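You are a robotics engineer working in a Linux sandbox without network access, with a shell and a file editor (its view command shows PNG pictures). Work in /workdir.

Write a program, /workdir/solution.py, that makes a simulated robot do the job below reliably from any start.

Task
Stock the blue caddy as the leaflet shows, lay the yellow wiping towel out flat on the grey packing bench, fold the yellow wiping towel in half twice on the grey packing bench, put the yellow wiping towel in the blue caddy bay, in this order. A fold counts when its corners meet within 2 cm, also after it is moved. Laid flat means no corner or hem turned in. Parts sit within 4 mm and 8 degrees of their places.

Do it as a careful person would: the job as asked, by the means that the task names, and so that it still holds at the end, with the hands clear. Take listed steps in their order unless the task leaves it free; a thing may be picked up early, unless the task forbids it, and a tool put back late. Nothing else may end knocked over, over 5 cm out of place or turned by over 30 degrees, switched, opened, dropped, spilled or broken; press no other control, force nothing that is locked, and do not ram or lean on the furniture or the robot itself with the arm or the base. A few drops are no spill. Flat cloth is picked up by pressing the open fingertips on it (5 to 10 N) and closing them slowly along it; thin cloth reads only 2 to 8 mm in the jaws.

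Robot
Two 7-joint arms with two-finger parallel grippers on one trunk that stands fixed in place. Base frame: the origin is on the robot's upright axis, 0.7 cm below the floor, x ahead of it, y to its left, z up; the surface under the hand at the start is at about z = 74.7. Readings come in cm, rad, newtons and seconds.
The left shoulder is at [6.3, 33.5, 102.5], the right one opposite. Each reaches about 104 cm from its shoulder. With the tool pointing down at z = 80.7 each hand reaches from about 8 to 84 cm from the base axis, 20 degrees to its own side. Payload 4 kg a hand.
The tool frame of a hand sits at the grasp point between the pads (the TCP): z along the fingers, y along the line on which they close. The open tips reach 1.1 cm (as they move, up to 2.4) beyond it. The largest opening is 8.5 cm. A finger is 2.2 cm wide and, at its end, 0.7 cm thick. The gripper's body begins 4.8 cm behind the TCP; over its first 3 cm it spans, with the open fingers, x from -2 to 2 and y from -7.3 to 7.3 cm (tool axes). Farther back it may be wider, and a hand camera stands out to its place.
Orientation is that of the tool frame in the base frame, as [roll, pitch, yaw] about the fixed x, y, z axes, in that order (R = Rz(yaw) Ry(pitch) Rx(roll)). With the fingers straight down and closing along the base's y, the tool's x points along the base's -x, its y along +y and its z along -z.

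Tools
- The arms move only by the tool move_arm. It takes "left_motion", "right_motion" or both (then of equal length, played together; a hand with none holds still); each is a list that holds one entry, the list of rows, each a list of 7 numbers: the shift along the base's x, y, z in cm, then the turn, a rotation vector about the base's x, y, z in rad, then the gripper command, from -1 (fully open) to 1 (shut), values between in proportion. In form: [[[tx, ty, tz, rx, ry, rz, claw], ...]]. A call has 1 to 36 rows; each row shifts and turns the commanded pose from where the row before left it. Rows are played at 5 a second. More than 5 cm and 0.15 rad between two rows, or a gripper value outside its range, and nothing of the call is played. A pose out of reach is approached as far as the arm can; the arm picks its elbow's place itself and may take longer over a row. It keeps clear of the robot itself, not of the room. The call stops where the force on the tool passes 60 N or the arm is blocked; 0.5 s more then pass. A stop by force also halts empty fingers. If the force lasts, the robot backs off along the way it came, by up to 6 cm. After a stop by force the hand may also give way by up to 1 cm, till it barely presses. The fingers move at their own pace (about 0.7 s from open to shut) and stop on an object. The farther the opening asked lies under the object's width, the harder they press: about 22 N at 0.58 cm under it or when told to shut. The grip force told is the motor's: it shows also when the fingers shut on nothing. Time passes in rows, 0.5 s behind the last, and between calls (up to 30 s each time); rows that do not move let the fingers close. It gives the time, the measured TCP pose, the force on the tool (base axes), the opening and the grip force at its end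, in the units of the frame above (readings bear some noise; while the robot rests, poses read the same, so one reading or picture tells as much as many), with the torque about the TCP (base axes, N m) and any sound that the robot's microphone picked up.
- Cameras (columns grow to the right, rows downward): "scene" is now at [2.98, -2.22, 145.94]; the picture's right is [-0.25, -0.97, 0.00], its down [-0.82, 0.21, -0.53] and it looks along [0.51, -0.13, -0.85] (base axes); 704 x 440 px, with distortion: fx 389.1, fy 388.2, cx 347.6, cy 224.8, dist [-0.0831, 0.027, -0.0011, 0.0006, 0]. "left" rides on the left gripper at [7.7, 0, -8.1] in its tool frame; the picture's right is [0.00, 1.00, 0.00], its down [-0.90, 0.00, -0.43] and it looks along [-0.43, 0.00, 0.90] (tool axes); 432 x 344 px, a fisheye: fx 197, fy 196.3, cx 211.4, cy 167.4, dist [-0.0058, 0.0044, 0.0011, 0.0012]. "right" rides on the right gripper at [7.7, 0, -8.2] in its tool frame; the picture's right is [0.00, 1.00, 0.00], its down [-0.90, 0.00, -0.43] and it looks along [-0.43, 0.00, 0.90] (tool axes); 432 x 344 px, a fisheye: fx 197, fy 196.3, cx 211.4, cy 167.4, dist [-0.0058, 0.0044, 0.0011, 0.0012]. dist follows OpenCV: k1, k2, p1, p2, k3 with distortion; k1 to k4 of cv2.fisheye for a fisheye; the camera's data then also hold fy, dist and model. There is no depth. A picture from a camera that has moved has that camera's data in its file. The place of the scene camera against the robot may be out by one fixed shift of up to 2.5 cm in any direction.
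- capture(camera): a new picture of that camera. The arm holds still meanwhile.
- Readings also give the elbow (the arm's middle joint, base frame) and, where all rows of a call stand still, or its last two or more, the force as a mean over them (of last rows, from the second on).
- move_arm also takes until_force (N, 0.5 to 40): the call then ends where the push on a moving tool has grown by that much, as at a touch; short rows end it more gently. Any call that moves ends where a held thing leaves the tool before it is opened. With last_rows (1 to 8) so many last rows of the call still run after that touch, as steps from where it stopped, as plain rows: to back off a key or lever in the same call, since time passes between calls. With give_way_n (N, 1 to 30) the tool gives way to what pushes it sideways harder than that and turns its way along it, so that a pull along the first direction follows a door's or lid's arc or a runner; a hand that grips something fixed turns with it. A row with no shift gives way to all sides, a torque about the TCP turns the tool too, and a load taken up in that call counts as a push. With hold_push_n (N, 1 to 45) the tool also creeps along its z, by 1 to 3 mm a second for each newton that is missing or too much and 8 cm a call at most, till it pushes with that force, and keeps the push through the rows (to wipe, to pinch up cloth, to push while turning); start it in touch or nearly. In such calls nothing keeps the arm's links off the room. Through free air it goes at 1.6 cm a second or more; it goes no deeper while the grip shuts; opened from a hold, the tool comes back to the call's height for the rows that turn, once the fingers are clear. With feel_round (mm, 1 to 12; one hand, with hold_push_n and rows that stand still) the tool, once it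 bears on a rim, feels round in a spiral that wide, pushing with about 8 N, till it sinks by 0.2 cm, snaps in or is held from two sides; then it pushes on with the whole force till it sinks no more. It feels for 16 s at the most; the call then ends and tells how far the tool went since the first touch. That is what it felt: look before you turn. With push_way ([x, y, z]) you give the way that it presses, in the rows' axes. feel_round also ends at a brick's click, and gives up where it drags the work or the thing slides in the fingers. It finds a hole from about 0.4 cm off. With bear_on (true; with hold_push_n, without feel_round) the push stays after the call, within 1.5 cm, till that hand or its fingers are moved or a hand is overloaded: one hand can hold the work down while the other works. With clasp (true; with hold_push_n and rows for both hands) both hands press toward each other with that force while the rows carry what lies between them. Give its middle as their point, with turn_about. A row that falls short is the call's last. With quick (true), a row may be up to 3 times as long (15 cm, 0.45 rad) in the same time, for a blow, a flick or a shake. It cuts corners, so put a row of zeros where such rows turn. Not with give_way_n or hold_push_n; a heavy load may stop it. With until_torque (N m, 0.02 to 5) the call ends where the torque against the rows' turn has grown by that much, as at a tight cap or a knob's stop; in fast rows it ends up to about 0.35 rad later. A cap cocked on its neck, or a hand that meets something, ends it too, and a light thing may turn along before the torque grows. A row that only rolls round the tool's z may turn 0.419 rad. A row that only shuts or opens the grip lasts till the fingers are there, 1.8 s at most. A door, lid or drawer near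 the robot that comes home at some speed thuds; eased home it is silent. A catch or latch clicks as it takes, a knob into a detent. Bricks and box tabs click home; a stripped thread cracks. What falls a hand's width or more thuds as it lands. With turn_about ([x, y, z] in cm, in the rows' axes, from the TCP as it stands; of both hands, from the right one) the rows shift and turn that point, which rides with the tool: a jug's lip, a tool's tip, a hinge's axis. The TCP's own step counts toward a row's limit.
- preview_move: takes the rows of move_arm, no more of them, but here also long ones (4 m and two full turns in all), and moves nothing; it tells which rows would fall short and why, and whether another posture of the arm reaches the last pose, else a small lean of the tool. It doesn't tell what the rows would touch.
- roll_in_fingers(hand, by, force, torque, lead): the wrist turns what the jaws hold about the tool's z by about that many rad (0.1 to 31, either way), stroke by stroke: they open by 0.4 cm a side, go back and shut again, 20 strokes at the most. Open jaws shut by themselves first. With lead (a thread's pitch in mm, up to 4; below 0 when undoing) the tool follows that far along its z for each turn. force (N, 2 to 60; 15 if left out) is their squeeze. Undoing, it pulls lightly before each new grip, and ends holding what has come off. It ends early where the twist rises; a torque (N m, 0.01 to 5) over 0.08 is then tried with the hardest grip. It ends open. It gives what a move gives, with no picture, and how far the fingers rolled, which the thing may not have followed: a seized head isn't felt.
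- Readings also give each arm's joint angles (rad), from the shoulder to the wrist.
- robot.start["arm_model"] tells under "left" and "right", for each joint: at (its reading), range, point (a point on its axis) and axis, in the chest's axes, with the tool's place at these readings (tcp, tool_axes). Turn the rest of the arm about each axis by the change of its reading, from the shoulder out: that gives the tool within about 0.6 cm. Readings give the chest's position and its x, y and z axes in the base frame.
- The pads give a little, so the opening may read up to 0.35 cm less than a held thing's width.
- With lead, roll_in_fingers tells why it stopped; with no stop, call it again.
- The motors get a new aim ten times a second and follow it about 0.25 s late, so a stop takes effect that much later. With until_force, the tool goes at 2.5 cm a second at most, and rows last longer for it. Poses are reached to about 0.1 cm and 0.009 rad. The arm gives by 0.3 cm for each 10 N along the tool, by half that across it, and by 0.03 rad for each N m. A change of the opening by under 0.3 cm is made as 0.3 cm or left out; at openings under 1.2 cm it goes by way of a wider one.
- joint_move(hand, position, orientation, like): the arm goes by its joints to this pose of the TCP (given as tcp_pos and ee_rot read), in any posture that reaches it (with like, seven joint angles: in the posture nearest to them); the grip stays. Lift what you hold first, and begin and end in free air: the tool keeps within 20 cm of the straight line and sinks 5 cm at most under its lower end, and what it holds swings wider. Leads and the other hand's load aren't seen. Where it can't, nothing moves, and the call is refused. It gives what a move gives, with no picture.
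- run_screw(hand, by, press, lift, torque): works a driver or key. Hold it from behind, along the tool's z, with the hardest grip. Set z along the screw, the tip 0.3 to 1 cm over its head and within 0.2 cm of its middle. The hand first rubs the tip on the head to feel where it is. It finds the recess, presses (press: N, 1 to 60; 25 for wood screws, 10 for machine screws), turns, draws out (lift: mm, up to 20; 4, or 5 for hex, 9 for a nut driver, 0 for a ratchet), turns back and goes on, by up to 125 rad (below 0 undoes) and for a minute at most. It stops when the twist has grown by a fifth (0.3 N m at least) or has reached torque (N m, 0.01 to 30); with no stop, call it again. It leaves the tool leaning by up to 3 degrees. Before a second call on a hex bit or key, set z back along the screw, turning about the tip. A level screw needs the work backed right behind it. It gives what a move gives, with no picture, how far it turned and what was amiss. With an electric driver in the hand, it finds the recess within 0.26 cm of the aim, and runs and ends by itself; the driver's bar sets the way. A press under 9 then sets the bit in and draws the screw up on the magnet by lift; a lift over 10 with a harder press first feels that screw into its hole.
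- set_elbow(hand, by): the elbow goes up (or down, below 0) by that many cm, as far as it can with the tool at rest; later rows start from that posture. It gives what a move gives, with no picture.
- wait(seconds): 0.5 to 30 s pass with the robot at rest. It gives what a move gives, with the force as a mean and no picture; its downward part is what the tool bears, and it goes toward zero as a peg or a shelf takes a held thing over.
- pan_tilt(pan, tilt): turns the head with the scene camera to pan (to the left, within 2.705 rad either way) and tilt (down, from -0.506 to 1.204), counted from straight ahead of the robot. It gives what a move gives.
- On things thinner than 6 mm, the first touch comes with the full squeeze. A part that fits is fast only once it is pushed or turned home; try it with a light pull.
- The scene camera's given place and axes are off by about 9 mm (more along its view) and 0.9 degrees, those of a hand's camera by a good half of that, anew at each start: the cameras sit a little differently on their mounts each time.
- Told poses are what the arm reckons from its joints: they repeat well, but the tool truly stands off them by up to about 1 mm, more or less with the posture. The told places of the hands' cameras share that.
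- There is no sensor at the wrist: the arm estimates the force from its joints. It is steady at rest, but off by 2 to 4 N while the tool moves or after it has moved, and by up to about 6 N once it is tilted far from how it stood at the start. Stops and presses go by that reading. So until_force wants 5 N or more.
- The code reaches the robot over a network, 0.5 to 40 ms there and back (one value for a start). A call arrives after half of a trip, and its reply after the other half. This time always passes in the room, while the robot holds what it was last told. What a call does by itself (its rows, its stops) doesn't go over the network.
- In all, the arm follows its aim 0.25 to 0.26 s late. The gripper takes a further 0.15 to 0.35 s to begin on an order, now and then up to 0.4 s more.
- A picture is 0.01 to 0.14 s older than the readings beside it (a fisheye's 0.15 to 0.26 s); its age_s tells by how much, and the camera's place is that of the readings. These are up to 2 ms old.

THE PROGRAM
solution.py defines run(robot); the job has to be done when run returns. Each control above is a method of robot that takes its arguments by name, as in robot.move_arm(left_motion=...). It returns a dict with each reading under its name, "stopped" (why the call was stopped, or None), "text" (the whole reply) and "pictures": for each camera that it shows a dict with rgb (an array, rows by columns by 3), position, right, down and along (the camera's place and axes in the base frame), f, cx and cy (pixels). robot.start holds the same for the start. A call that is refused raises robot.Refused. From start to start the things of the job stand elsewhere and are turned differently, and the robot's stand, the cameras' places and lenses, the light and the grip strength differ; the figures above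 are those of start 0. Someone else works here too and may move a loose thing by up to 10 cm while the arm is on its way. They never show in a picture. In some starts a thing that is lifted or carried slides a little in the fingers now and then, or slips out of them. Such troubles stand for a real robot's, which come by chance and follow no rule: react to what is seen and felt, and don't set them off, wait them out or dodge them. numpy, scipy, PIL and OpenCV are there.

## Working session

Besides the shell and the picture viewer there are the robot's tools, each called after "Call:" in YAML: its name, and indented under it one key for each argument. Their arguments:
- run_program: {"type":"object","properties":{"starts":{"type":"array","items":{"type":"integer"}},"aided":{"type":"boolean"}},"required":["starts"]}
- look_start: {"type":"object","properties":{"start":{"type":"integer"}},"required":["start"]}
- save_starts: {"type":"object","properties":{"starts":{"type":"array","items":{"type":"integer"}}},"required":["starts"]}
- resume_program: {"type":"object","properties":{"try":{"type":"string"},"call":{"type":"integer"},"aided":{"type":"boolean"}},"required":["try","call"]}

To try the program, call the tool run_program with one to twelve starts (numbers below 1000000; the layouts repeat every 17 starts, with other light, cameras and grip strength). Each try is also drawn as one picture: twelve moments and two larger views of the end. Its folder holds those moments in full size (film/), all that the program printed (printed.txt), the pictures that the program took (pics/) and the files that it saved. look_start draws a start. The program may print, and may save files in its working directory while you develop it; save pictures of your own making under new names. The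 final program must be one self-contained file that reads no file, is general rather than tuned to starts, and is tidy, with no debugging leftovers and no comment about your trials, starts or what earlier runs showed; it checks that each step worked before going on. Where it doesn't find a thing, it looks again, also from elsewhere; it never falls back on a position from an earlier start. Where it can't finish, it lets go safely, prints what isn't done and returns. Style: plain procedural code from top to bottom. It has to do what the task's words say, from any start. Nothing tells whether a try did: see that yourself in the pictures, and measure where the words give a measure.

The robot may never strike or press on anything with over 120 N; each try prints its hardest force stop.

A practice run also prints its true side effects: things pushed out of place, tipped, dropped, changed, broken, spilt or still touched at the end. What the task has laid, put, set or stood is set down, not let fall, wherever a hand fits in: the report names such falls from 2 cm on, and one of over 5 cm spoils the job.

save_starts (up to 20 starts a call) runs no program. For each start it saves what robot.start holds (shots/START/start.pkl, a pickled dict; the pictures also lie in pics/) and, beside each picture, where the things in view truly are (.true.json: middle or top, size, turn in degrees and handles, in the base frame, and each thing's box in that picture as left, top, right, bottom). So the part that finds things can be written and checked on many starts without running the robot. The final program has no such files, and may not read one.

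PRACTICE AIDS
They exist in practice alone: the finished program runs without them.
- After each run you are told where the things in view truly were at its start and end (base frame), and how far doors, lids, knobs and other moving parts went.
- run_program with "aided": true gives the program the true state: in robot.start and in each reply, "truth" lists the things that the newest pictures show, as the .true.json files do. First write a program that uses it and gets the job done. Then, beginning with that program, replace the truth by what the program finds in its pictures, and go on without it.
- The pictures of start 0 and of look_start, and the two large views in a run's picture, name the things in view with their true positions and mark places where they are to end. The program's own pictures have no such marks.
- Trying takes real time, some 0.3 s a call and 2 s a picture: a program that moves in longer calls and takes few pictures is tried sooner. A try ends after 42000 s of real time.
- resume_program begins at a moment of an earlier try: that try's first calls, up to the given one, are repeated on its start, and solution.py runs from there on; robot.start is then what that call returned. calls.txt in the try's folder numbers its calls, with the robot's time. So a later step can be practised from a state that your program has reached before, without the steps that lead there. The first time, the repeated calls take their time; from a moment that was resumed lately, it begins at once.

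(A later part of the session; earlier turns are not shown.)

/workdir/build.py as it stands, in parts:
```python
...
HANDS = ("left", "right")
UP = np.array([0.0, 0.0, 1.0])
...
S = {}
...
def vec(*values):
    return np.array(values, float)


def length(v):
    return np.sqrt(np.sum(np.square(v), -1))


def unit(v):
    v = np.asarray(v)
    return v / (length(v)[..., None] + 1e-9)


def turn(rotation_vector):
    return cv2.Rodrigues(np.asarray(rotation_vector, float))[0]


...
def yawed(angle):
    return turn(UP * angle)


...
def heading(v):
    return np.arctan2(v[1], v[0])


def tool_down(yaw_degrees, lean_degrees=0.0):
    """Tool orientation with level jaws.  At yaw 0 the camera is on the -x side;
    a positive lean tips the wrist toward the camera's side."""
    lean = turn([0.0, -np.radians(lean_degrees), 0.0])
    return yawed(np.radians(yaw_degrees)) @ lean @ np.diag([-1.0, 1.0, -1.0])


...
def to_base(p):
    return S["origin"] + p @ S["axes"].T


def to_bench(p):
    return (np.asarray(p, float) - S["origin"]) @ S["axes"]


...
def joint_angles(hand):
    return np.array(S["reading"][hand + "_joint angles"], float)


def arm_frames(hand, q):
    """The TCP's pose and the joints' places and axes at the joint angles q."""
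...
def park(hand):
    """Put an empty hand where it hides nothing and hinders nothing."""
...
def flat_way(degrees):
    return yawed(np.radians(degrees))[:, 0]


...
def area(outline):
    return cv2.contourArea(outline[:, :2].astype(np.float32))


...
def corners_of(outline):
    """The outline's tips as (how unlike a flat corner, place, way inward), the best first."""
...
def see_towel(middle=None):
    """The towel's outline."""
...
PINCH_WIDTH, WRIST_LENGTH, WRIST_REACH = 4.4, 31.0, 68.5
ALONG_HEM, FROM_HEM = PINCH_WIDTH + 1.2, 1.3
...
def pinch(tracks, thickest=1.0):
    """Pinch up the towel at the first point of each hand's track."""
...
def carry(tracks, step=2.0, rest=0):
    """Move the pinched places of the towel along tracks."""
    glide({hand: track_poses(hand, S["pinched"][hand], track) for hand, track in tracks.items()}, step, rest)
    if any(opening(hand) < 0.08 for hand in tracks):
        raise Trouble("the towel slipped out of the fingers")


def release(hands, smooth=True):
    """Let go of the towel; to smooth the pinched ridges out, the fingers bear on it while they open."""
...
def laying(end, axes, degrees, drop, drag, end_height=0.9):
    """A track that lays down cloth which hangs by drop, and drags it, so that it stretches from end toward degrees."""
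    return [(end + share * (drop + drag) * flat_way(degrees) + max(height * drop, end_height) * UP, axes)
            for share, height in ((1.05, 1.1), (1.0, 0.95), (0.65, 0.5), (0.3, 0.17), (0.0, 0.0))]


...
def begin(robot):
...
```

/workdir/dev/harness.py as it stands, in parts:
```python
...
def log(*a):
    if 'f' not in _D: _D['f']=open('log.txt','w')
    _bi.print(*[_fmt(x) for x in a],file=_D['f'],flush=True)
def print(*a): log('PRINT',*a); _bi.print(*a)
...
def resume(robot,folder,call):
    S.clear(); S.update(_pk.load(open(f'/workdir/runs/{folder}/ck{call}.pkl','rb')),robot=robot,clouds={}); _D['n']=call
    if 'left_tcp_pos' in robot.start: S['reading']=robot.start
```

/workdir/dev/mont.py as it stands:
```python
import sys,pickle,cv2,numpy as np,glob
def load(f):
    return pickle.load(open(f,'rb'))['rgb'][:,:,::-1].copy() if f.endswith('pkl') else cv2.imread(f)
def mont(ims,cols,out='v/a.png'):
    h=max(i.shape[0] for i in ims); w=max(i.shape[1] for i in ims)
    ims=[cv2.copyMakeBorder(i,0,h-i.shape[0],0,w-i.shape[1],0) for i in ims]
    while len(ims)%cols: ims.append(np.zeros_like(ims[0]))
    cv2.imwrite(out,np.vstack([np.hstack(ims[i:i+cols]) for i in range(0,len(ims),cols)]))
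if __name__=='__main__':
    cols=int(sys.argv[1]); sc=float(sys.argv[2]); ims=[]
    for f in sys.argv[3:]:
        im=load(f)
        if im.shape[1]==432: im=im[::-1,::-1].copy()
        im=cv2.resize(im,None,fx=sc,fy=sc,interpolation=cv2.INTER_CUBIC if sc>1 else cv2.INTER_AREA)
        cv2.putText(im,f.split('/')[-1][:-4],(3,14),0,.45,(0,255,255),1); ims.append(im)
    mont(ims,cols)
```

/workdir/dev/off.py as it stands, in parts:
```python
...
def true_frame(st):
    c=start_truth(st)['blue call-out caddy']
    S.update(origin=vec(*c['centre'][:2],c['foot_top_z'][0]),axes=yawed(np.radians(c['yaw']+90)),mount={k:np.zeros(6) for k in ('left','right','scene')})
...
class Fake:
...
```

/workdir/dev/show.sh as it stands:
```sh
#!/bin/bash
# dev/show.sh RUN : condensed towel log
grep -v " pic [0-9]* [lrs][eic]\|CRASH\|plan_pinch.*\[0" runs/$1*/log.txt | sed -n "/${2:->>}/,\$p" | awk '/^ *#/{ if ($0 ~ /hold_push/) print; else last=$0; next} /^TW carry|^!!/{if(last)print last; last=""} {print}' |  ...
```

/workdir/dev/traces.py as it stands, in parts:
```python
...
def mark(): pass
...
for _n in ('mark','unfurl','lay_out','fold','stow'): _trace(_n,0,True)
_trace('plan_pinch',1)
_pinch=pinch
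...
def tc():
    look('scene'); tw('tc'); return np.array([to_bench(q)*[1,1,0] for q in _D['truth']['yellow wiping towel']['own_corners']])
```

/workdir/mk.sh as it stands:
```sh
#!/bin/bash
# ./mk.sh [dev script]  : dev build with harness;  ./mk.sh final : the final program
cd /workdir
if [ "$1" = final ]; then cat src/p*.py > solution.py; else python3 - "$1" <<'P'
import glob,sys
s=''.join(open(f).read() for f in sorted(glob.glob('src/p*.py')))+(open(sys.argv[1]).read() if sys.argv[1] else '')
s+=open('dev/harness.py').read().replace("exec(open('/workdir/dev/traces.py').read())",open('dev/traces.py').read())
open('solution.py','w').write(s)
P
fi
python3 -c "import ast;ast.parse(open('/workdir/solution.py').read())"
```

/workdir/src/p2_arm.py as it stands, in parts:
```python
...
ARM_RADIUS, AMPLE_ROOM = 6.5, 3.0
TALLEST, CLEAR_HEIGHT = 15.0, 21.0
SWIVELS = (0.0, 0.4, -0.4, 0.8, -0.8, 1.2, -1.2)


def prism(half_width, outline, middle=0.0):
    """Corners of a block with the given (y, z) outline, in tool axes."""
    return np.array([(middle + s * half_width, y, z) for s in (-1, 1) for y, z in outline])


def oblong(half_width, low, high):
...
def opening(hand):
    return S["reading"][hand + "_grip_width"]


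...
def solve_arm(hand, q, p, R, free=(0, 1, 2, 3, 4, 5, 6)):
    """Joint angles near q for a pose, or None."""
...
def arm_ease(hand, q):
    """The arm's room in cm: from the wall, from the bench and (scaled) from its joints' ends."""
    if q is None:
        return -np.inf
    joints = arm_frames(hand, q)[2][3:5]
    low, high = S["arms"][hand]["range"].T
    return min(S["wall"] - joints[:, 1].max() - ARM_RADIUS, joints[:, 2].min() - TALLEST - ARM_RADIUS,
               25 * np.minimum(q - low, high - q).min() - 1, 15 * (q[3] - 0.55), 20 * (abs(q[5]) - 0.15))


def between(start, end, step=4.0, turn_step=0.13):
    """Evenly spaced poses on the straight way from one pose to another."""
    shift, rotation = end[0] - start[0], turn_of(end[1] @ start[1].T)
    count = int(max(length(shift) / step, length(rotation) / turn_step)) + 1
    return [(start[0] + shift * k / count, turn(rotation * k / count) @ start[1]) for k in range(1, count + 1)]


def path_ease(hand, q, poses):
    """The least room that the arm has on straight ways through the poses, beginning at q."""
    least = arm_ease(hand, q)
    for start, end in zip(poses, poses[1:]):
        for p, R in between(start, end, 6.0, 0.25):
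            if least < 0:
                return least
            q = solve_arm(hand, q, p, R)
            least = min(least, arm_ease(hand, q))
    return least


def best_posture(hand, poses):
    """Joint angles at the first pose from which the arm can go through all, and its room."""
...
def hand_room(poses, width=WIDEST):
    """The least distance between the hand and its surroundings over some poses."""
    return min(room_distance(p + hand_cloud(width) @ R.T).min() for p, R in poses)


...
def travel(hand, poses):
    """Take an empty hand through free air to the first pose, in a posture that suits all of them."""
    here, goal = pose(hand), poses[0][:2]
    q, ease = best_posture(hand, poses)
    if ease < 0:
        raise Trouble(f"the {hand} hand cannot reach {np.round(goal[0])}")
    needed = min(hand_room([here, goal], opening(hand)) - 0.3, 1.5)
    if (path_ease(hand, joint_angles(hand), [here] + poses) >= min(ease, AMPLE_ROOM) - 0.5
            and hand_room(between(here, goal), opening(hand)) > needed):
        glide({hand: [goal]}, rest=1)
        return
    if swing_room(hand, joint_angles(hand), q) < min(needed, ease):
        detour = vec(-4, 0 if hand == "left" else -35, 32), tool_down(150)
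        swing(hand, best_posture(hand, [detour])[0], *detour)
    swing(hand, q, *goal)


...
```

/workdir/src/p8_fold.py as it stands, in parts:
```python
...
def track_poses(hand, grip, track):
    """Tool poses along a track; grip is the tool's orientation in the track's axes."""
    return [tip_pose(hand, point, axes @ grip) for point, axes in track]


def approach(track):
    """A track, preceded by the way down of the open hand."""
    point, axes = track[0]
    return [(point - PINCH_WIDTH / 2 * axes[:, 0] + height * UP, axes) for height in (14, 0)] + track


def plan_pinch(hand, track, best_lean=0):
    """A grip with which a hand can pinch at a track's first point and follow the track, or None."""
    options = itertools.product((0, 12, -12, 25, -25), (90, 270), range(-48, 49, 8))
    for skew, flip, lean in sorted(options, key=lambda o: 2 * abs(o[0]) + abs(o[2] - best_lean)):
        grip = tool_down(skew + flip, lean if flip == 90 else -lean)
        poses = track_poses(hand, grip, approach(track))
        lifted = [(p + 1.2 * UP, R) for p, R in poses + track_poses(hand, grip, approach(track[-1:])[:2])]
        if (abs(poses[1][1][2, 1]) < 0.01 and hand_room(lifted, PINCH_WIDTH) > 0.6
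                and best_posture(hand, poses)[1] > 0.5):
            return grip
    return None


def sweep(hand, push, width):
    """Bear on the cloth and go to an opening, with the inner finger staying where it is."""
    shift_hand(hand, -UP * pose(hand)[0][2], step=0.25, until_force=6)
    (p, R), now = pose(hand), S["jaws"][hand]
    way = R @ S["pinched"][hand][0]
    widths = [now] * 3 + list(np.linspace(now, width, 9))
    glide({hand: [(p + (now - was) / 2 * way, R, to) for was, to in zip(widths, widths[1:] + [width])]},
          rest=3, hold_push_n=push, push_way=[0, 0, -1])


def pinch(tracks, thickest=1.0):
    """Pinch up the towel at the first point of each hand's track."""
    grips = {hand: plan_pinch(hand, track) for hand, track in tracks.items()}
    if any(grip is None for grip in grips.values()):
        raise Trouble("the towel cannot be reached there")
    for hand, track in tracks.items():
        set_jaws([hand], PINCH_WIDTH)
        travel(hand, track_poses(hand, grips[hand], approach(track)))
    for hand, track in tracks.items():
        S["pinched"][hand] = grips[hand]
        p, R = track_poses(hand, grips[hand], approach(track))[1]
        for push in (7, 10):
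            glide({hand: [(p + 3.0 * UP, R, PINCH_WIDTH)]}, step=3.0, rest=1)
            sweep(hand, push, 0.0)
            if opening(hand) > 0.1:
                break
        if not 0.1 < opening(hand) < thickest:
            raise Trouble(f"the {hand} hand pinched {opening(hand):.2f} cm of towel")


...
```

Call:
resume_program:
  try: "023_start16"
  call: 201
  aided: true

```text
start 16: the program ran to its end; ended at 522 s after 25 calls; force stops 0; side effects: none; picture: runs/025_start16/film.png
truly, at the start (base frame, cm): soda wash bottle middle [81.4, 35.7, 79.7], turned -110.0 degrees; top-up water bottle middle [61.7, 39.7, 81.2], turned -89.0 degrees; terminal grease tub middle [53.6, 47.2, 77.2], turned -89.0 degrees; bulb hydrometer middle [53.7, 39.6, 81.7], turned -89.0 degrees; spare fuse tube middle [31.7, 38.8, 77.3], turned 103.0 degrees; plus post adapter middle [45.7, 39.5, 76.9], turned -89.0 degrees; minus post adapter middle [35.4, 51.6, 76.4], turned 9.0 degrees; terminal brush middle [62.2, 46.8, 78.8], turned 139.0 degrees; yellow wiping towel middle [51.3, -4.2, 75.9], its own corners [[49.7, -8.0, 74.3], [41.2, -3.1, 74.3], [47.7, 4.4, 76.2], [60.5, -15.9, 74.3]], 30% lying open; grey packing bench top [70.4, -15.1, 74.0], turned -89.0 degrees; blue caddy bay top [45.0, 21.8, 74.5], turned -89.0 degrees; supplies stand middle [49.7, 43.3, 74.9], turned -89.0 degrees; blue call-out caddy middle [50.5, 21.8, 75.8], turned -89.0 degrees; blue work t-shirt middle [52.3, -36.6, 78.1], its own corners (two of the hem, then the upper outer ends) [[56.5, -23.0, 74.1], [54.2, -36.6, 74.1], [44.6, -28.1, 74.2], [60.1, -29.6, 74.1]], the middle of its top edge [51.7, -50.6, 74.9], 13% lying open
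truly, at the end (base frame, cm): soda wash bottle middle [81.4, 35.7, 79.7], turned -110.0 degrees; top-up water bottle middle [61.7, 39.7, 81.2], turned -89.0 degrees; terminal grease tub middle [53.6, 47.2, 77.2], turned -89.0 degrees; bulb hydrometer middle [53.7, 39.6, 81.7], turned -89.0 degrees; spare fuse tube middle [31.7, 38.8, 77.3], turned 103.0 degrees; plus post adapter middle [45.7, 39.5, 76.9], turned -89.0 degrees; minus post adapter middle [35.4, 51.6, 76.4], turned 9.0 degrees; terminal brush middle [62.2, 46.8, 78.8], turned 139.0 degrees; yellow wiping towel middle [50.0, -10.5, 74.7], its own corners [[41.8, 6.6, 74.3], [43.2, -27.2, 74.5], [43.8, -27.5, 75.0], [40.3, 3.7, 74.7]], 50% lying open; grey packing bench top [70.4, -15.1, 74.0], turned -89.0 degrees; blue caddy bay top [45.0, 21.8, 74.5], turned -89.0 degrees; blue work t-shirt middle [52.3, -36.6, 78.1], its own corners (two of the hem, then the upper outer ends) [[54.8, -22.6, 74.1], [54.2, -36.6, 74.1], [44.6, -28.1, 74.2], [60.1, -29.6, 74.1]], the middle of its top edge [51.7, -50.6, 74.9], 13% lying open; supplies stand middle [49.7, 43.3, 74.9], turned -89.0 degrees; blue call-out caddy middle [50.5, 21.8, 75.8], turned -89.0 degrees
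```

```bash
cd /workdir && dev/show.sh 025 . 160; grep "until" runs/025*/log.txt | cut -c1-70; python3 dev/pv.py 025 3,5,7,8,9
```

```text
#203 t484 l [ -6.47 -16.79 2.63] R(-1,0,-1) F [-3 -3 7] w 5.04 {hold_push_n:8}
TW tc pic 1 (-7.7 -13.0 0.2) (-8.1 -47.0 0.8) (-7.5 -42.6 0.6) (-7.6 -14.7 0.9) open 0.52 top 3.23
TW tc pic 2 (-7.8 -13.4 0.3) (-8.1 -47.1 0.9) (-7.5 -42.7 0.6) (-7.8 -13.9 0.9) open 0.52 top 3.23
TW tc pic 4 (-7.8 -13.4 0.3) (-8.1 -47.2 0.7) (-7.6 -45.5 1.0) (-7.8 -13.9 0.9) open 0.52 top 2.93
TW tc pic 6 (-8.9 -15.1 0.3) (-8.0 -48.9 0.5) (-7.4 -49.2 1.0) (-10.4 -18.0 0.7) open 0.50 top 3.33
TW see pic 9 (-8.9 -15.1 0.3) (-8.0 -48.9 0.5) (-7.4 -49.2 1.0) (-10.4 -18.0 0.7) open 0.50 top 3.33
552.35 ((1.98 [ -7.4 -49.6 0. ] [0.53 0.85 0. ]) (3.20 [ 6.52 -15.52 0. ] [-0.69 -0.73 0. ]) (6.55 [ 8.32 -48.48 0. ] [-0.77 0.64 0. ]) (15.99 [ -8.8 -15.4 0. ]
>> mark at call 226
= mark -> None [0.0s]
#202 move_ t481 l [ -6.44 -19.04 3.19] R(-0,-0,0) F [-2 0 5] w 0.39 q3
#210 move_ t495 r [ -6.61 -41.55 3.18] R(-180,-0,-0) F [0 1 2] w 0.57 
```

View /workdir/v/a.png

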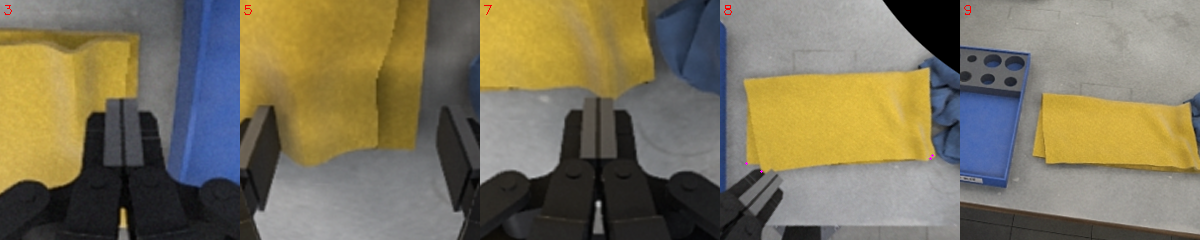

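```bash
cd /workdir && grep "move_" runs/025*/log.txt | sed -n 3,12p | cut -c1-80
```

```text
#205 move_ t488 l [ -6.5 -20.21 6.32] R(-0,-1,1) F [-2 0 1] w 0.00 q3 0.05 ey -6
#206 move_ t492 l [ -6.54 -14.45 3.8 ] R(-1,-0,0) F [-1 -1 0] w 0.00 q3 0.04 ey 
#207 move_ t493 l [ -6.53 -14.48 7.86] R(-1,-0,0) F [-3 0 1] w 0.00 q3 0.06 ey -
#210 move_ t495 r [ -6.61 -41.55 3.18] R(-180,-0,-0) F [0 1 2] w 0.57 q3 -2.26 e
#211 move_ t496 r [ -6.59 -41.54 3.38] R(-180,-0,-0) F [ 0 1 -1] w 0.57 q3 -2.26
#212 move_ t499 r [ -6.56 -44.81 2.74] R(-180,-0,-0) F [0 1 0] w 6.51 q3 -2.27 e
#215 move_ t502 r [ -6.63 -40.11 6.72] R(-180,-0,-0) F [ 0 -1 -1] w 0.00 q3 -2.1
#216 move_ t507 r [ -6.57 -46.08 3.66] R(-180,-0,-0) F [-1 1 -2] w 0.00 q3 -2.25
#217 move_ t508 r [ -6.63 -46.15 7.71] R(-180,-0,-0) F [ 0 1 -3] w 0.00 q3 -2.16
#220 move_ t510 l [ -6.56 -14.47 21.08] R(-1,-0,0) F [-4 0 -1] w 0.00 q3 0.06 ey
```

```bash
cd /workdir
cat > dev/d4.py <<'P'

def mid_fold(ends,end,deg,drag):
    # ends: {hand: end of crease}; end: where the crease's middle is laid; deg: way the cloth trails
    across=unit(ends['left']-ends['right']); half=length(ends['left']-ends['right'])/2-FROM_HEM; m=(ends['left']+ends['right'])/2
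    twist=(np.radians(deg+90)-heading(across)+np.pi/2+S.get('bias',0))%np.pi-np.pi/2-S.get('bias',0); ax=yawed(heading(across)+np.pi/2); tr={}
    for h,k in (('left',1),('right',-1)):
        o=k*half*across; T=yawed(twist); lay=laying(end+T@o+2*flat_way(deg),T@ax,deg,15,drag,1.2)
        tip=turn(np.cross(flat_way(deg),UP)*.5); lay[-2:]=[(p,tip@a) for p,a in lay[-2:]]
        tr[h]=[(m+o+ax[:,0]*PINCH_WIDTH/2,ax),(m+o+19*UP,ax),(m+yawed(twist/2)@o+20*UP,yawed(twist/2)@ax),(lay[0][0]+3*UP,T@ax)]+lay
    pinch(tr,2); carry({h:tr[h][1:2] for h in HANDS},rest=2); carry({h:tr[h][2:5] for h in HANDS},rest=4); carry({h:tr[h][5:] for h in HANDS},step=1.5); release(HANDS,False)
    park('right'); o=see_towel(); log(area(o),corners_of(o)); mark(); return o
def dev_run(robot):
    resume(robot,'021_start16',180); A,B,C,D=tc(); S['bias']=-.3
    o=mid_fold({'left':(A+B)/2+vec(.6,0,0),'right':(C+D)/2},vec(-19,-29.5,0),0,5)
    c=np.array([c[1] for c in corners_of(o)[:4]]); m=c.mean(0); A,B,C,D=tc(); m[1]=(A+B+C+D)[1]/4; u=unit(A+B-C-D); n=np.cross(u,UP)
    s=((o-m)@n)[np.abs((o-m)@u)<1]; S['bias']=0
    mid_fold({'left':m+s.max()*n,'right':m+s.min()*n},vec(-9,-38,0),90,5)
P
./mk.sh dev/d4.py
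```

```text
(no output)
```

Call:
resume_program:
  try: "021_start16"
  call: 180
  aided: true

```text
start 16: the program ran to its end; ended at 436 s after 7 calls; force stops 0; side effects: none; picture: runs/026_start16/film.png
truly, at the start (base frame, cm): soda wash bottle middle [81.4, 35.7, 79.7], turned -110.0 degrees; top-up water bottle middle [61.7, 39.7, 81.2], turned -89.0 degrees; terminal grease tub middle [53.6, 47.2, 77.2], turned -89.0 degrees; bulb hydrometer middle [53.7, 39.6, 81.7], turned -89.0 degrees; spare fuse tube middle [31.7, 38.8, 77.3], turned 103.0 degrees; plus post adapter middle [45.7, 39.5, 76.9], turned -89.0 degrees; minus post adapter middle [35.4, 51.6, 76.4], turned 9.0 degrees; terminal brush middle [62.2, 46.8, 78.8], turned 139.0 degrees; yellow wiping towel middle [51.3, -4.2, 75.9], its own corners [[49.7, -8.0, 74.3], [41.2, -3.1, 74.3], [47.7, 4.4, 76.2], [60.5, -15.9, 74.3]], 30% lying open; grey packing bench top [70.4, -15.1, 74.0], turned -89.0 degrees; blue caddy bay top [45.0, 21.8, 74.5], turned -89.0 degrees; supplies stand middle [49.7, 43.3, 74.9], turned -89.0 degrees; blue call-out caddy middle [50.5, 21.8, 75.8], turned -89.0 degrees; blue work t-shirt middle [52.3, -36.6, 78.1], its own corners (two of the hem, then the upper outer ends) [[56.5, -23.0, 74.1], [54.2, -36.6, 74.1], [44.6, -28.1, 74.2], [60.1, -29.6, 74.1]], the middle of its top edge [51.7, -50.6, 74.9], 13% lying open
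truly, at the end (base frame, cm): soda wash bottle middle [81.4, 35.7, 79.7], turned -110.0 degrees; top-up water bottle middle [61.7, 39.7, 81.2], turned -89.0 degrees; terminal grease tub middle [53.6, 47.2, 77.2], turned -89.0 degrees; bulb hydrometer middle [53.7, 39.6, 81.7], turned -89.0 degrees; spare fuse tube middle [31.7, 38.8, 77.3], turned 103.0 degrees; plus post adapter middle [45.7, 39.5, 76.9], turned -89.0 degrees; minus post adapter middle [35.4, 51.6, 76.4], turned 9.0 degrees; terminal brush middle [62.2, 46.8, 78.8], turned 139.0 degrees; yellow wiping towel middle [49.2, -7.6, 74.3], its own corners [[65.3, 9.2, 74.4], [65.3, -24.6, 74.3], [32.2, -24.1, 74.4], [32.0, 9.0, 74.4]], 99% lying open; grey packing bench top [70.4, -15.1, 74.0], turned -89.0 degrees; blue caddy bay top [45.0, 21.8, 74.5], turned -89.0 degrees; blue work t-shirt middle [52.3, -36.6, 78.1], its own corners (two of the hem, then the upper outer ends) [[53.9, -22.3, 74.1], [54.2, -36.6, 74.1], [44.6, -28.1, 74.2], [60.1, -29.6, 74.1]], the middle of its top edge [51.7, -50.6, 74.9], 13% lying open; blue call-out caddy middle [50.5, 21.8, 75.8], turned -89.0 degrees
CRASH Trouble('joint_move was refused: it found no way there; nothing moved')
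```

```bash
cd /workdir && dev/show.sh 026 . 160;  python3 dev/pv.py 026 2
```

```text
TW tc pic 1 (14.7 -12.8 0.4) (14.2 -46.6 0.3) (-18.9 -45.6 0.4) (-18.6 -12.5 0.4) open 0.99 top 1.13
#184 t435 r [ -3.41 -63.72 33.96] R(-191,0,0) F [ 0 0 -1] w 4.41 
!! REFUSED 185 joint_move it found no way there; nothing moved
```

```bash
cd /workdir && grep -v CRASH runs/026*/log.txt | cut -c1-130; python3 - <<'P'
exec(open('/workdir/dev/off.py').read())
for st in range(17):
    begin(Fake(st)); true_frame(st)
    print(st,'base',to_bench([0,0,0])[:2].round(),'yaw',round(np.degrees(heading(S['axes'][:,0]))),*[arm_frames(h,joint_angles(h))[2][1].round() for h in HANDS])
print(S['arms']['left']['range'].T, S['arms']['left']['point'])
P
```

```text
#181 pic 1 scene
TW tc pic 1 (14.7 -12.8 0.4) (14.2 -46.6 0.3) (-18.9 -45.6 0.4) (-18.6 -12.5 0.4) open 0.99 top 1.13
= plan_pinch left -> R(90,-8,0) [0.1s]
= plan_pinch right -> R(90,24,0) [0.9s]
#182 move_ t431 l [-5.97 9.92 30.12] R(-210,0,-0) F [-5 -1 -2] w 4.35 q3 0.75 ey 6.41 
#183 move_ t434 l [ 13.19 -29.55 16.49] R(-181,-11,3) F [-3 2 -1] w 4.41 q3 0.68 ey -15.31 
#184 move_ t435 r [ -3.41 -63.72 33.96] R(-191,0,0) F [ 0 0 -1] w 4.41 q3 0.16 ey -56.05 
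!! REFUSED 185 joint_move it found no way there; nothing moved
#186 pic 2 left
#187 pic 3 right
0 base [-49. -23.] yaw -5 [-46.  11.  28.] [-40. -56.  28.]
1 base [-45. -19.] yaw -5 [-42.  15.  28.] [-36. -52.  28.]
2 base [-54. -25.] yaw 2 [-47.   8.  29.] [-49. -59.  29.]
3 base [-48. -20.] yaw -13 [-50.  14.  28.] [-35. -51.  28.]
4 base [-54. -19.] yaw 4 [-45.  14.  29.] [-50. -53.  29.]
5 base [-61. -17.] yaw 13 [-48.  14.  28.] [-63. -51.  28.]
6 base [-51. -27.] yaw 8 [-41.   6.  29.] [-50. -61.  29.]
7 base [-46. -17.] yaw -3 [-42.  17.  29.] [-38. -50.  29.]
8 base [-55. -19.] yaw 4 [-47.  14.  28.] [-52. -53.  28.]
9 base [-55. -26.] yaw 0 [-49.   7.  29.] [-49. -60.  29.]
10 base [-64. -21.] yaw 31 [-41.   4.  28.] [-76. -53.  28.]
11 base [-54. -16.] yaw 11 [-42.  16.  28.] [-54. -50.  28.]
12 base [-57. -20.] yaw 12 [-44.  12.  29.] [-58. -54.  29.]
13 base [-52. -34.] yaw 12 [-39.  -2.  29.] [-53. -67.  29.]
14 base [-46. -19.] yaw 8 [-35.  13.  29.] [-44. -53.  29.]
15 base [-56. -18.] yaw -8 [-55.  16.  28.] [-46. -51.  28.]
16 base [-51. -21.] yaw 1 [-44.  12.  28.] [-45. -54.  28.]
[[-3.05 -2.2  -3.05  0.03 -3.05 -2.04 -3.05]
 [ 3.05  2.2   3.05  2.53  3.05  2.04  3.05]] [[  6.    33.   -12.84]
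 [  6.34  33.42   0.  ]
 [ 14.34  27.81  18.64]
 [ 22.14  21.15  37.02]
 [ 41.22  29.02  34.  ]
 [ 50.81  33.28  32.6 ]
 [ 50.83  33.26  15.86]]
```

```bash
cd /workdir && python3 - <<'P'
f='src/p2_arm.py'; s=open(f).read()
s=s.replace('''SWIVELS = (0.0, 0.4, -0.4, 0.8, -0.8, 1.2, -1.2)
''','''SWIVELS = (0.0, 0.4, -0.4, 0.8, -0.8, 1.2, -1.2)
CHEST_FRONT = 11.0

# The hand as balls (x, y, z in tool axes, radius), for keeping the arms apart.
HAND_BALLS = np.array([(0, 2.3, -0.5, 1.8), (0, -2.3, -0.5, 1.8), (0, 4, -5, 2.4), (0, -4, -5, 2.4), (0, 4, -8.5, 2.8),
                       (0, -4, -8.5, 2.8), (0, 0, -8, 3), (0, 0, -13, 4.2), (0, 0, -19, 4.4), (0, 0, -25, 5),
                       (8.4, 0, -10, 2.8), (6, 2.5, -16, 3.3), (6, -2.5, -16, 3.3), (-4.4, 0, -11, 2.3)])
''')
s=s.replace('''    """The arm's room in cm: from the wall, from the bench and (scaled) from its joints' ends."""
    if q is None:
        return -np.inf
    joints = arm_frames(hand, q)[2][3:5]
    low, high = S["arms"][hand]["range"].T
    return min(S["wall"] - joints[:, 1].max() - ARM_RADIUS, joints[:, 2].min() - TALLEST - ARM_RADIUS,
''','''    """The arm's room in cm: from the wall, the bench, the chest and (scaled) from its joints' ends."""
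    if q is None:
        return -np.inf
    joints = arm_frames(hand, q)[2]
    low, high = S["arms"][hand]["range"].T
    return min(S["wall"] - joints[3:5, 1].max() - ARM_RADIUS, joints[3:5, 2].min() - TALLEST - ARM_RADIUS,
               to_base(joints[5])[0] - CHEST_FRONT - ARM_RADIUS,
''')
s=s.replace('''def between(start''','''def arm_balls(hand, q):
    """Hand and forearm as balls (x, y, z, radius)."""
    p, R, joints, _ = arm_frames(hand, q)
    return np.r_[np.c_[p + HAND_BALLS[:, :3] @ R.T, HAND_BALLS[:, 3]],
                 np.c_[np.linspace(joints[3], joints[5], 7), [ARM_RADIUS] * 7]]


def other_arm(hand):
    other = HANDS[hand == "left"]
    return arm_balls(other, joint_angles(other))


def ball_room(first, second):
    """The least gap between two sets of balls, or between two series of such sets."""
    first, second = np.asarray(first)[..., :, None, :], np.asarray(second)[..., None, :, :]
    return np.min(length(first[..., :3] - second[..., :3]) - first[..., 3] - second[..., 3])


def between(start''')
s=s.replace('''def path_ease(hand, q, poses):
    """The least room that the arm has on straight ways through the poses, beginning at q."""''','''def path_ease(hand, q, poses, balls=None):
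    """The least room that the arm has, also from some balls, on straight ways through the poses, beginning at q."""''')
s=s.replace('''            least = min(least, arm_ease(hand, q))
    return least
''','''            least = min(least, arm_ease(hand, q))
            if balls is not None and q is not None:
                least = min(least, ball_room(arm_balls(hand, q), balls))
    return least
''')
s=s.replace('''            and hand_room(between(here, goal), opening(hand)) > needed):''','''            and path_ease(hand, joint_angles(hand), [here, goal], other_arm(hand)) > 0
            and hand_room(between(here, goal), opening(hand)) > needed):''')
open(f,'w').write(s)
f='src/p8_fold.py'; s=open(f).read()
a=s.index("def plan_pinch("); b=s.index("def sweep(")
s=s[:a]+'''def follow(hand, track, grip):
    """Where the arm is at each step if the hand pinches with a grip and follows a track; None if it cannot."""
    poses = track_poses(hand, grip, approach(track))
    lifted = [(p + 1.2 * UP, R) for p, R in poses + track_poses(hand, grip, approach(track[-1:])[:2])]
    if abs(poses[1][1][2, 1]) > 0.03 or hand_room(lifted, PINCH_WIDTH) < 0.6:
        return None
    q, ease = best_posture(hand, poses)
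    if ease < 0.5:
        return None
    balls = []
    for p, R in poses:
        solved = solve_arm(hand, q, p, R)
        q = q if solved is None else solved
        balls.append(arm_balls(hand, q))
    return balls


def plan_pinch(tracks):
    """Grips with which the hands can follow tracks without meeting each other, or None."""
    options, found = itertools.product((0, 12, -12, 25, -25), range(-48, 49, 8), (90, 270)), []
    for skew, lean, flip in sorted(options, key=lambda option: 2 * abs(option[0]) + abs(option[1])):
        for hand, track in tracks.items():
            grip = tool_down(skew + flip, lean)
            balls = follow(hand, track, grip)
            if balls is None:
                continue
            if len(tracks) == 1 and ball_room(balls[:3], other_arm(hand)) > 1:
                return {hand: grip}
            for other, other_grip, other_balls in found:
                if other != hand and ball_room(balls, other_balls) > 1.5:
                    return {hand: grip, other: other_grip}
            found.append((hand, grip, balls))
    return None


'''+s[b:]
s=s.replace('''    grips = {hand: plan_pinch(hand, track) for hand, track in tracks.items()}
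    if any(grip is None for grip in grips.values()):''','''    grips = plan_pinch(tracks)
    if grips is None:''')
open(f,'w').write(s)
P
sed -i "s/_trace('plan_pinch',1)/_trace('plan_pinch',0)/" dev/traces.py; ./mk.sh dev/d4.py
```

```text
(no output)
```

Call:
resume_program:
  try: "021_start16"
  call: 180
  aided: true

```text
start 16: the program ran to its end; ended at 442 s after 3 calls; force stops 0; side effects: none; picture: runs/027_start16/film.png
truly, at the start (base frame, cm): soda wash bottle middle [81.4, 35.7, 79.7], turned -110.0 degrees; top-up water bottle middle [61.7, 39.7, 81.2], turned -89.0 degrees; terminal grease tub middle [53.6, 47.2, 77.2], turned -89.0 degrees; bulb hydrometer middle [53.7, 39.6, 81.7], turned -89.0 degrees; spare fuse tube middle [31.7, 38.8, 77.3], turned 103.0 degrees; plus post adapter middle [45.7, 39.5, 76.9], turned -89.0 degrees; minus post adapter middle [35.4, 51.6, 76.4], turned 9.0 degrees; terminal brush middle [62.2, 46.8, 78.8], turned 139.0 degrees; yellow wiping towel middle [51.3, -4.2, 75.9], its own corners [[49.7, -8.0, 74.3], [41.2, -3.1, 74.3], [47.7, 4.4, 76.2], [60.5, -15.9, 74.3]], 30% lying open; grey packing bench top [70.4, -15.1, 74.0], turned -89.0 degrees; blue caddy bay top [45.0, 21.8, 74.5], turned -89.0 degrees; supplies stand middle [49.7, 43.3, 74.9], turned -89.0 degrees; blue call-out caddy middle [50.5, 21.8, 75.8], turned -89.0 degrees; blue work t-shirt middle [52.3, -36.6, 78.1], its own corners (two of the hem, then the upper outer ends) [[56.5, -23.0, 74.1], [54.2, -36.6, 74.1], [44.6, -28.1, 74.2], [60.1, -29.6, 74.1]], the middle of its top edge [51.7, -50.6, 74.9], 13% lying open
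truly, at the end (base frame, cm): soda wash bottle middle [81.4, 35.7, 79.7], turned -110.0 degrees; top-up water bottle middle [61.7, 39.7, 81.2], turned -89.0 degrees; terminal grease tub middle [53.6, 47.2, 77.2], turned -89.0 degrees; bulb hydrometer middle [53.7, 39.6, 81.7], turned -89.0 degrees; spare fuse tube middle [31.7, 38.8, 77.3], turned 103.0 degrees; plus post adapter middle [45.7, 39.5, 76.9], turned -89.0 degrees; minus post adapter middle [35.4, 51.6, 76.4], turned 9.0 degrees; terminal brush middle [62.2, 46.8, 78.8], turned 139.0 degrees; yellow wiping towel middle [49.2, -7.6, 74.3], its own corners [[65.3, 9.2, 74.4], [65.3, -24.6, 74.3], [32.2, -24.1, 74.4], [32.0, 9.0, 74.4]], 99% lying open; grey packing bench top [70.4, -15.1, 74.0], turned -89.0 degrees; blue caddy bay top [45.0, 21.8, 74.5], turned -89.0 degrees; blue work t-shirt middle [52.3, -36.6, 78.1], its own corners (two of the hem, then the upper outer ends) [[53.9, -22.3, 74.1], [54.2, -36.6, 74.1], [44.6, -28.1, 74.2], [60.1, -29.6, 74.1]], the middle of its top edge [51.7, -50.6, 74.9], 13% lying open; supplies stand middle [49.7, 43.3, 74.9], turned -89.0 degrees; blue call-out caddy middle [50.5, 21.8, 75.8], turned -89.0 degrees
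CRASH Trouble('the towel cannot be reached there')
```

```bash
cd /workdir && dev/show.sh 027 . 160;  python3 dev/pv.py 027 2
```

```text
TW tc pic 1 (14.7 -12.8 0.4) (14.2 -46.6 0.3) (-18.9 -45.6 0.4) (-18.6 -12.5 0.4) open 0.99 top 1.13
= plan_pinch -> None [13.6s]
```

```bash
cd /workdir && ls && ls src dev runs && wc -l src/* && cat mk.sh
```

```text
build.py
dev
mk.sh
pics
runs
shots
solution.py
src
start0
t.py
tab.py
v
dev:
base0.py
cal.pkl
common.py
d1.py
d2.py
d3.py
d4.py
e1.py
e2.py
e3.py
e4.py
e5.py
e6.py
e7.py
fit_caddy_geometry.py
harness.py
hv.py
kin0.py
lib0.py
mont.py
off.py
ov.py
p7_old.py
pv.py
show.sh
traces.py
tv.py

runs:
002_start14
003_start0
004_start0
005_start0
006_start4
007_start0
007_start1
007_start16
007_start8
008_start13
009_start0
009_start10
009_start14
009_start15
009_start16
009_start5
010_start0
010_start10
010_start14
010_start15
011_start10
011_start11
011_start14
011_start15
011_start3
011_start7
012_start10
012_start16
013_start10
013_start16
014_start16
015_start16
016_start16
017_start16
018_start16
019_start16
020_start16
021_start16
022_start16
023_start16
024_start16
025_start16
026_start16
027_start16

src:
p1_head.py
p2_arm.py
p3_cam.py
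p4_room.py
p5_items.py
p6_stock.py
p7_towel.py
p8_fold.py
p9_run.py
  138 src/p1_head.py
  269 src/p2_arm.py
  186 src/p3_cam.py
  248 src/p4_room.py
  228 src/p5_items.py
  270 src/p6_stock.py
   83 src/p7_towel.py
  157 src/p8_fold.py
   12 src/p9_run.py
 1591 total
#!/bin/bash
# ./mk.sh [dev script]  : dev build with harness;  ./mk.sh final : the final program
cd /workdir
if [ "$1" = final ]; then cat src/p*.py > solution.py; else python3 - "$1" <<'P'
import glob,sys
s=''.join(open(f).read() for f in sorted(glob.glob('src/p*.py')))+(open(sys.argv[1]).read() if sys.argv[1] else '')
s+=open('dev/harness.py').read().replace("exec(open('/workdir/dev/traces.py').read())",open('dev/traces.py').read())
open('solution.py','w').write(s)
P
fi
python3 -c "import ast;ast.parse(open('/workdir/solution.py').read())"
```

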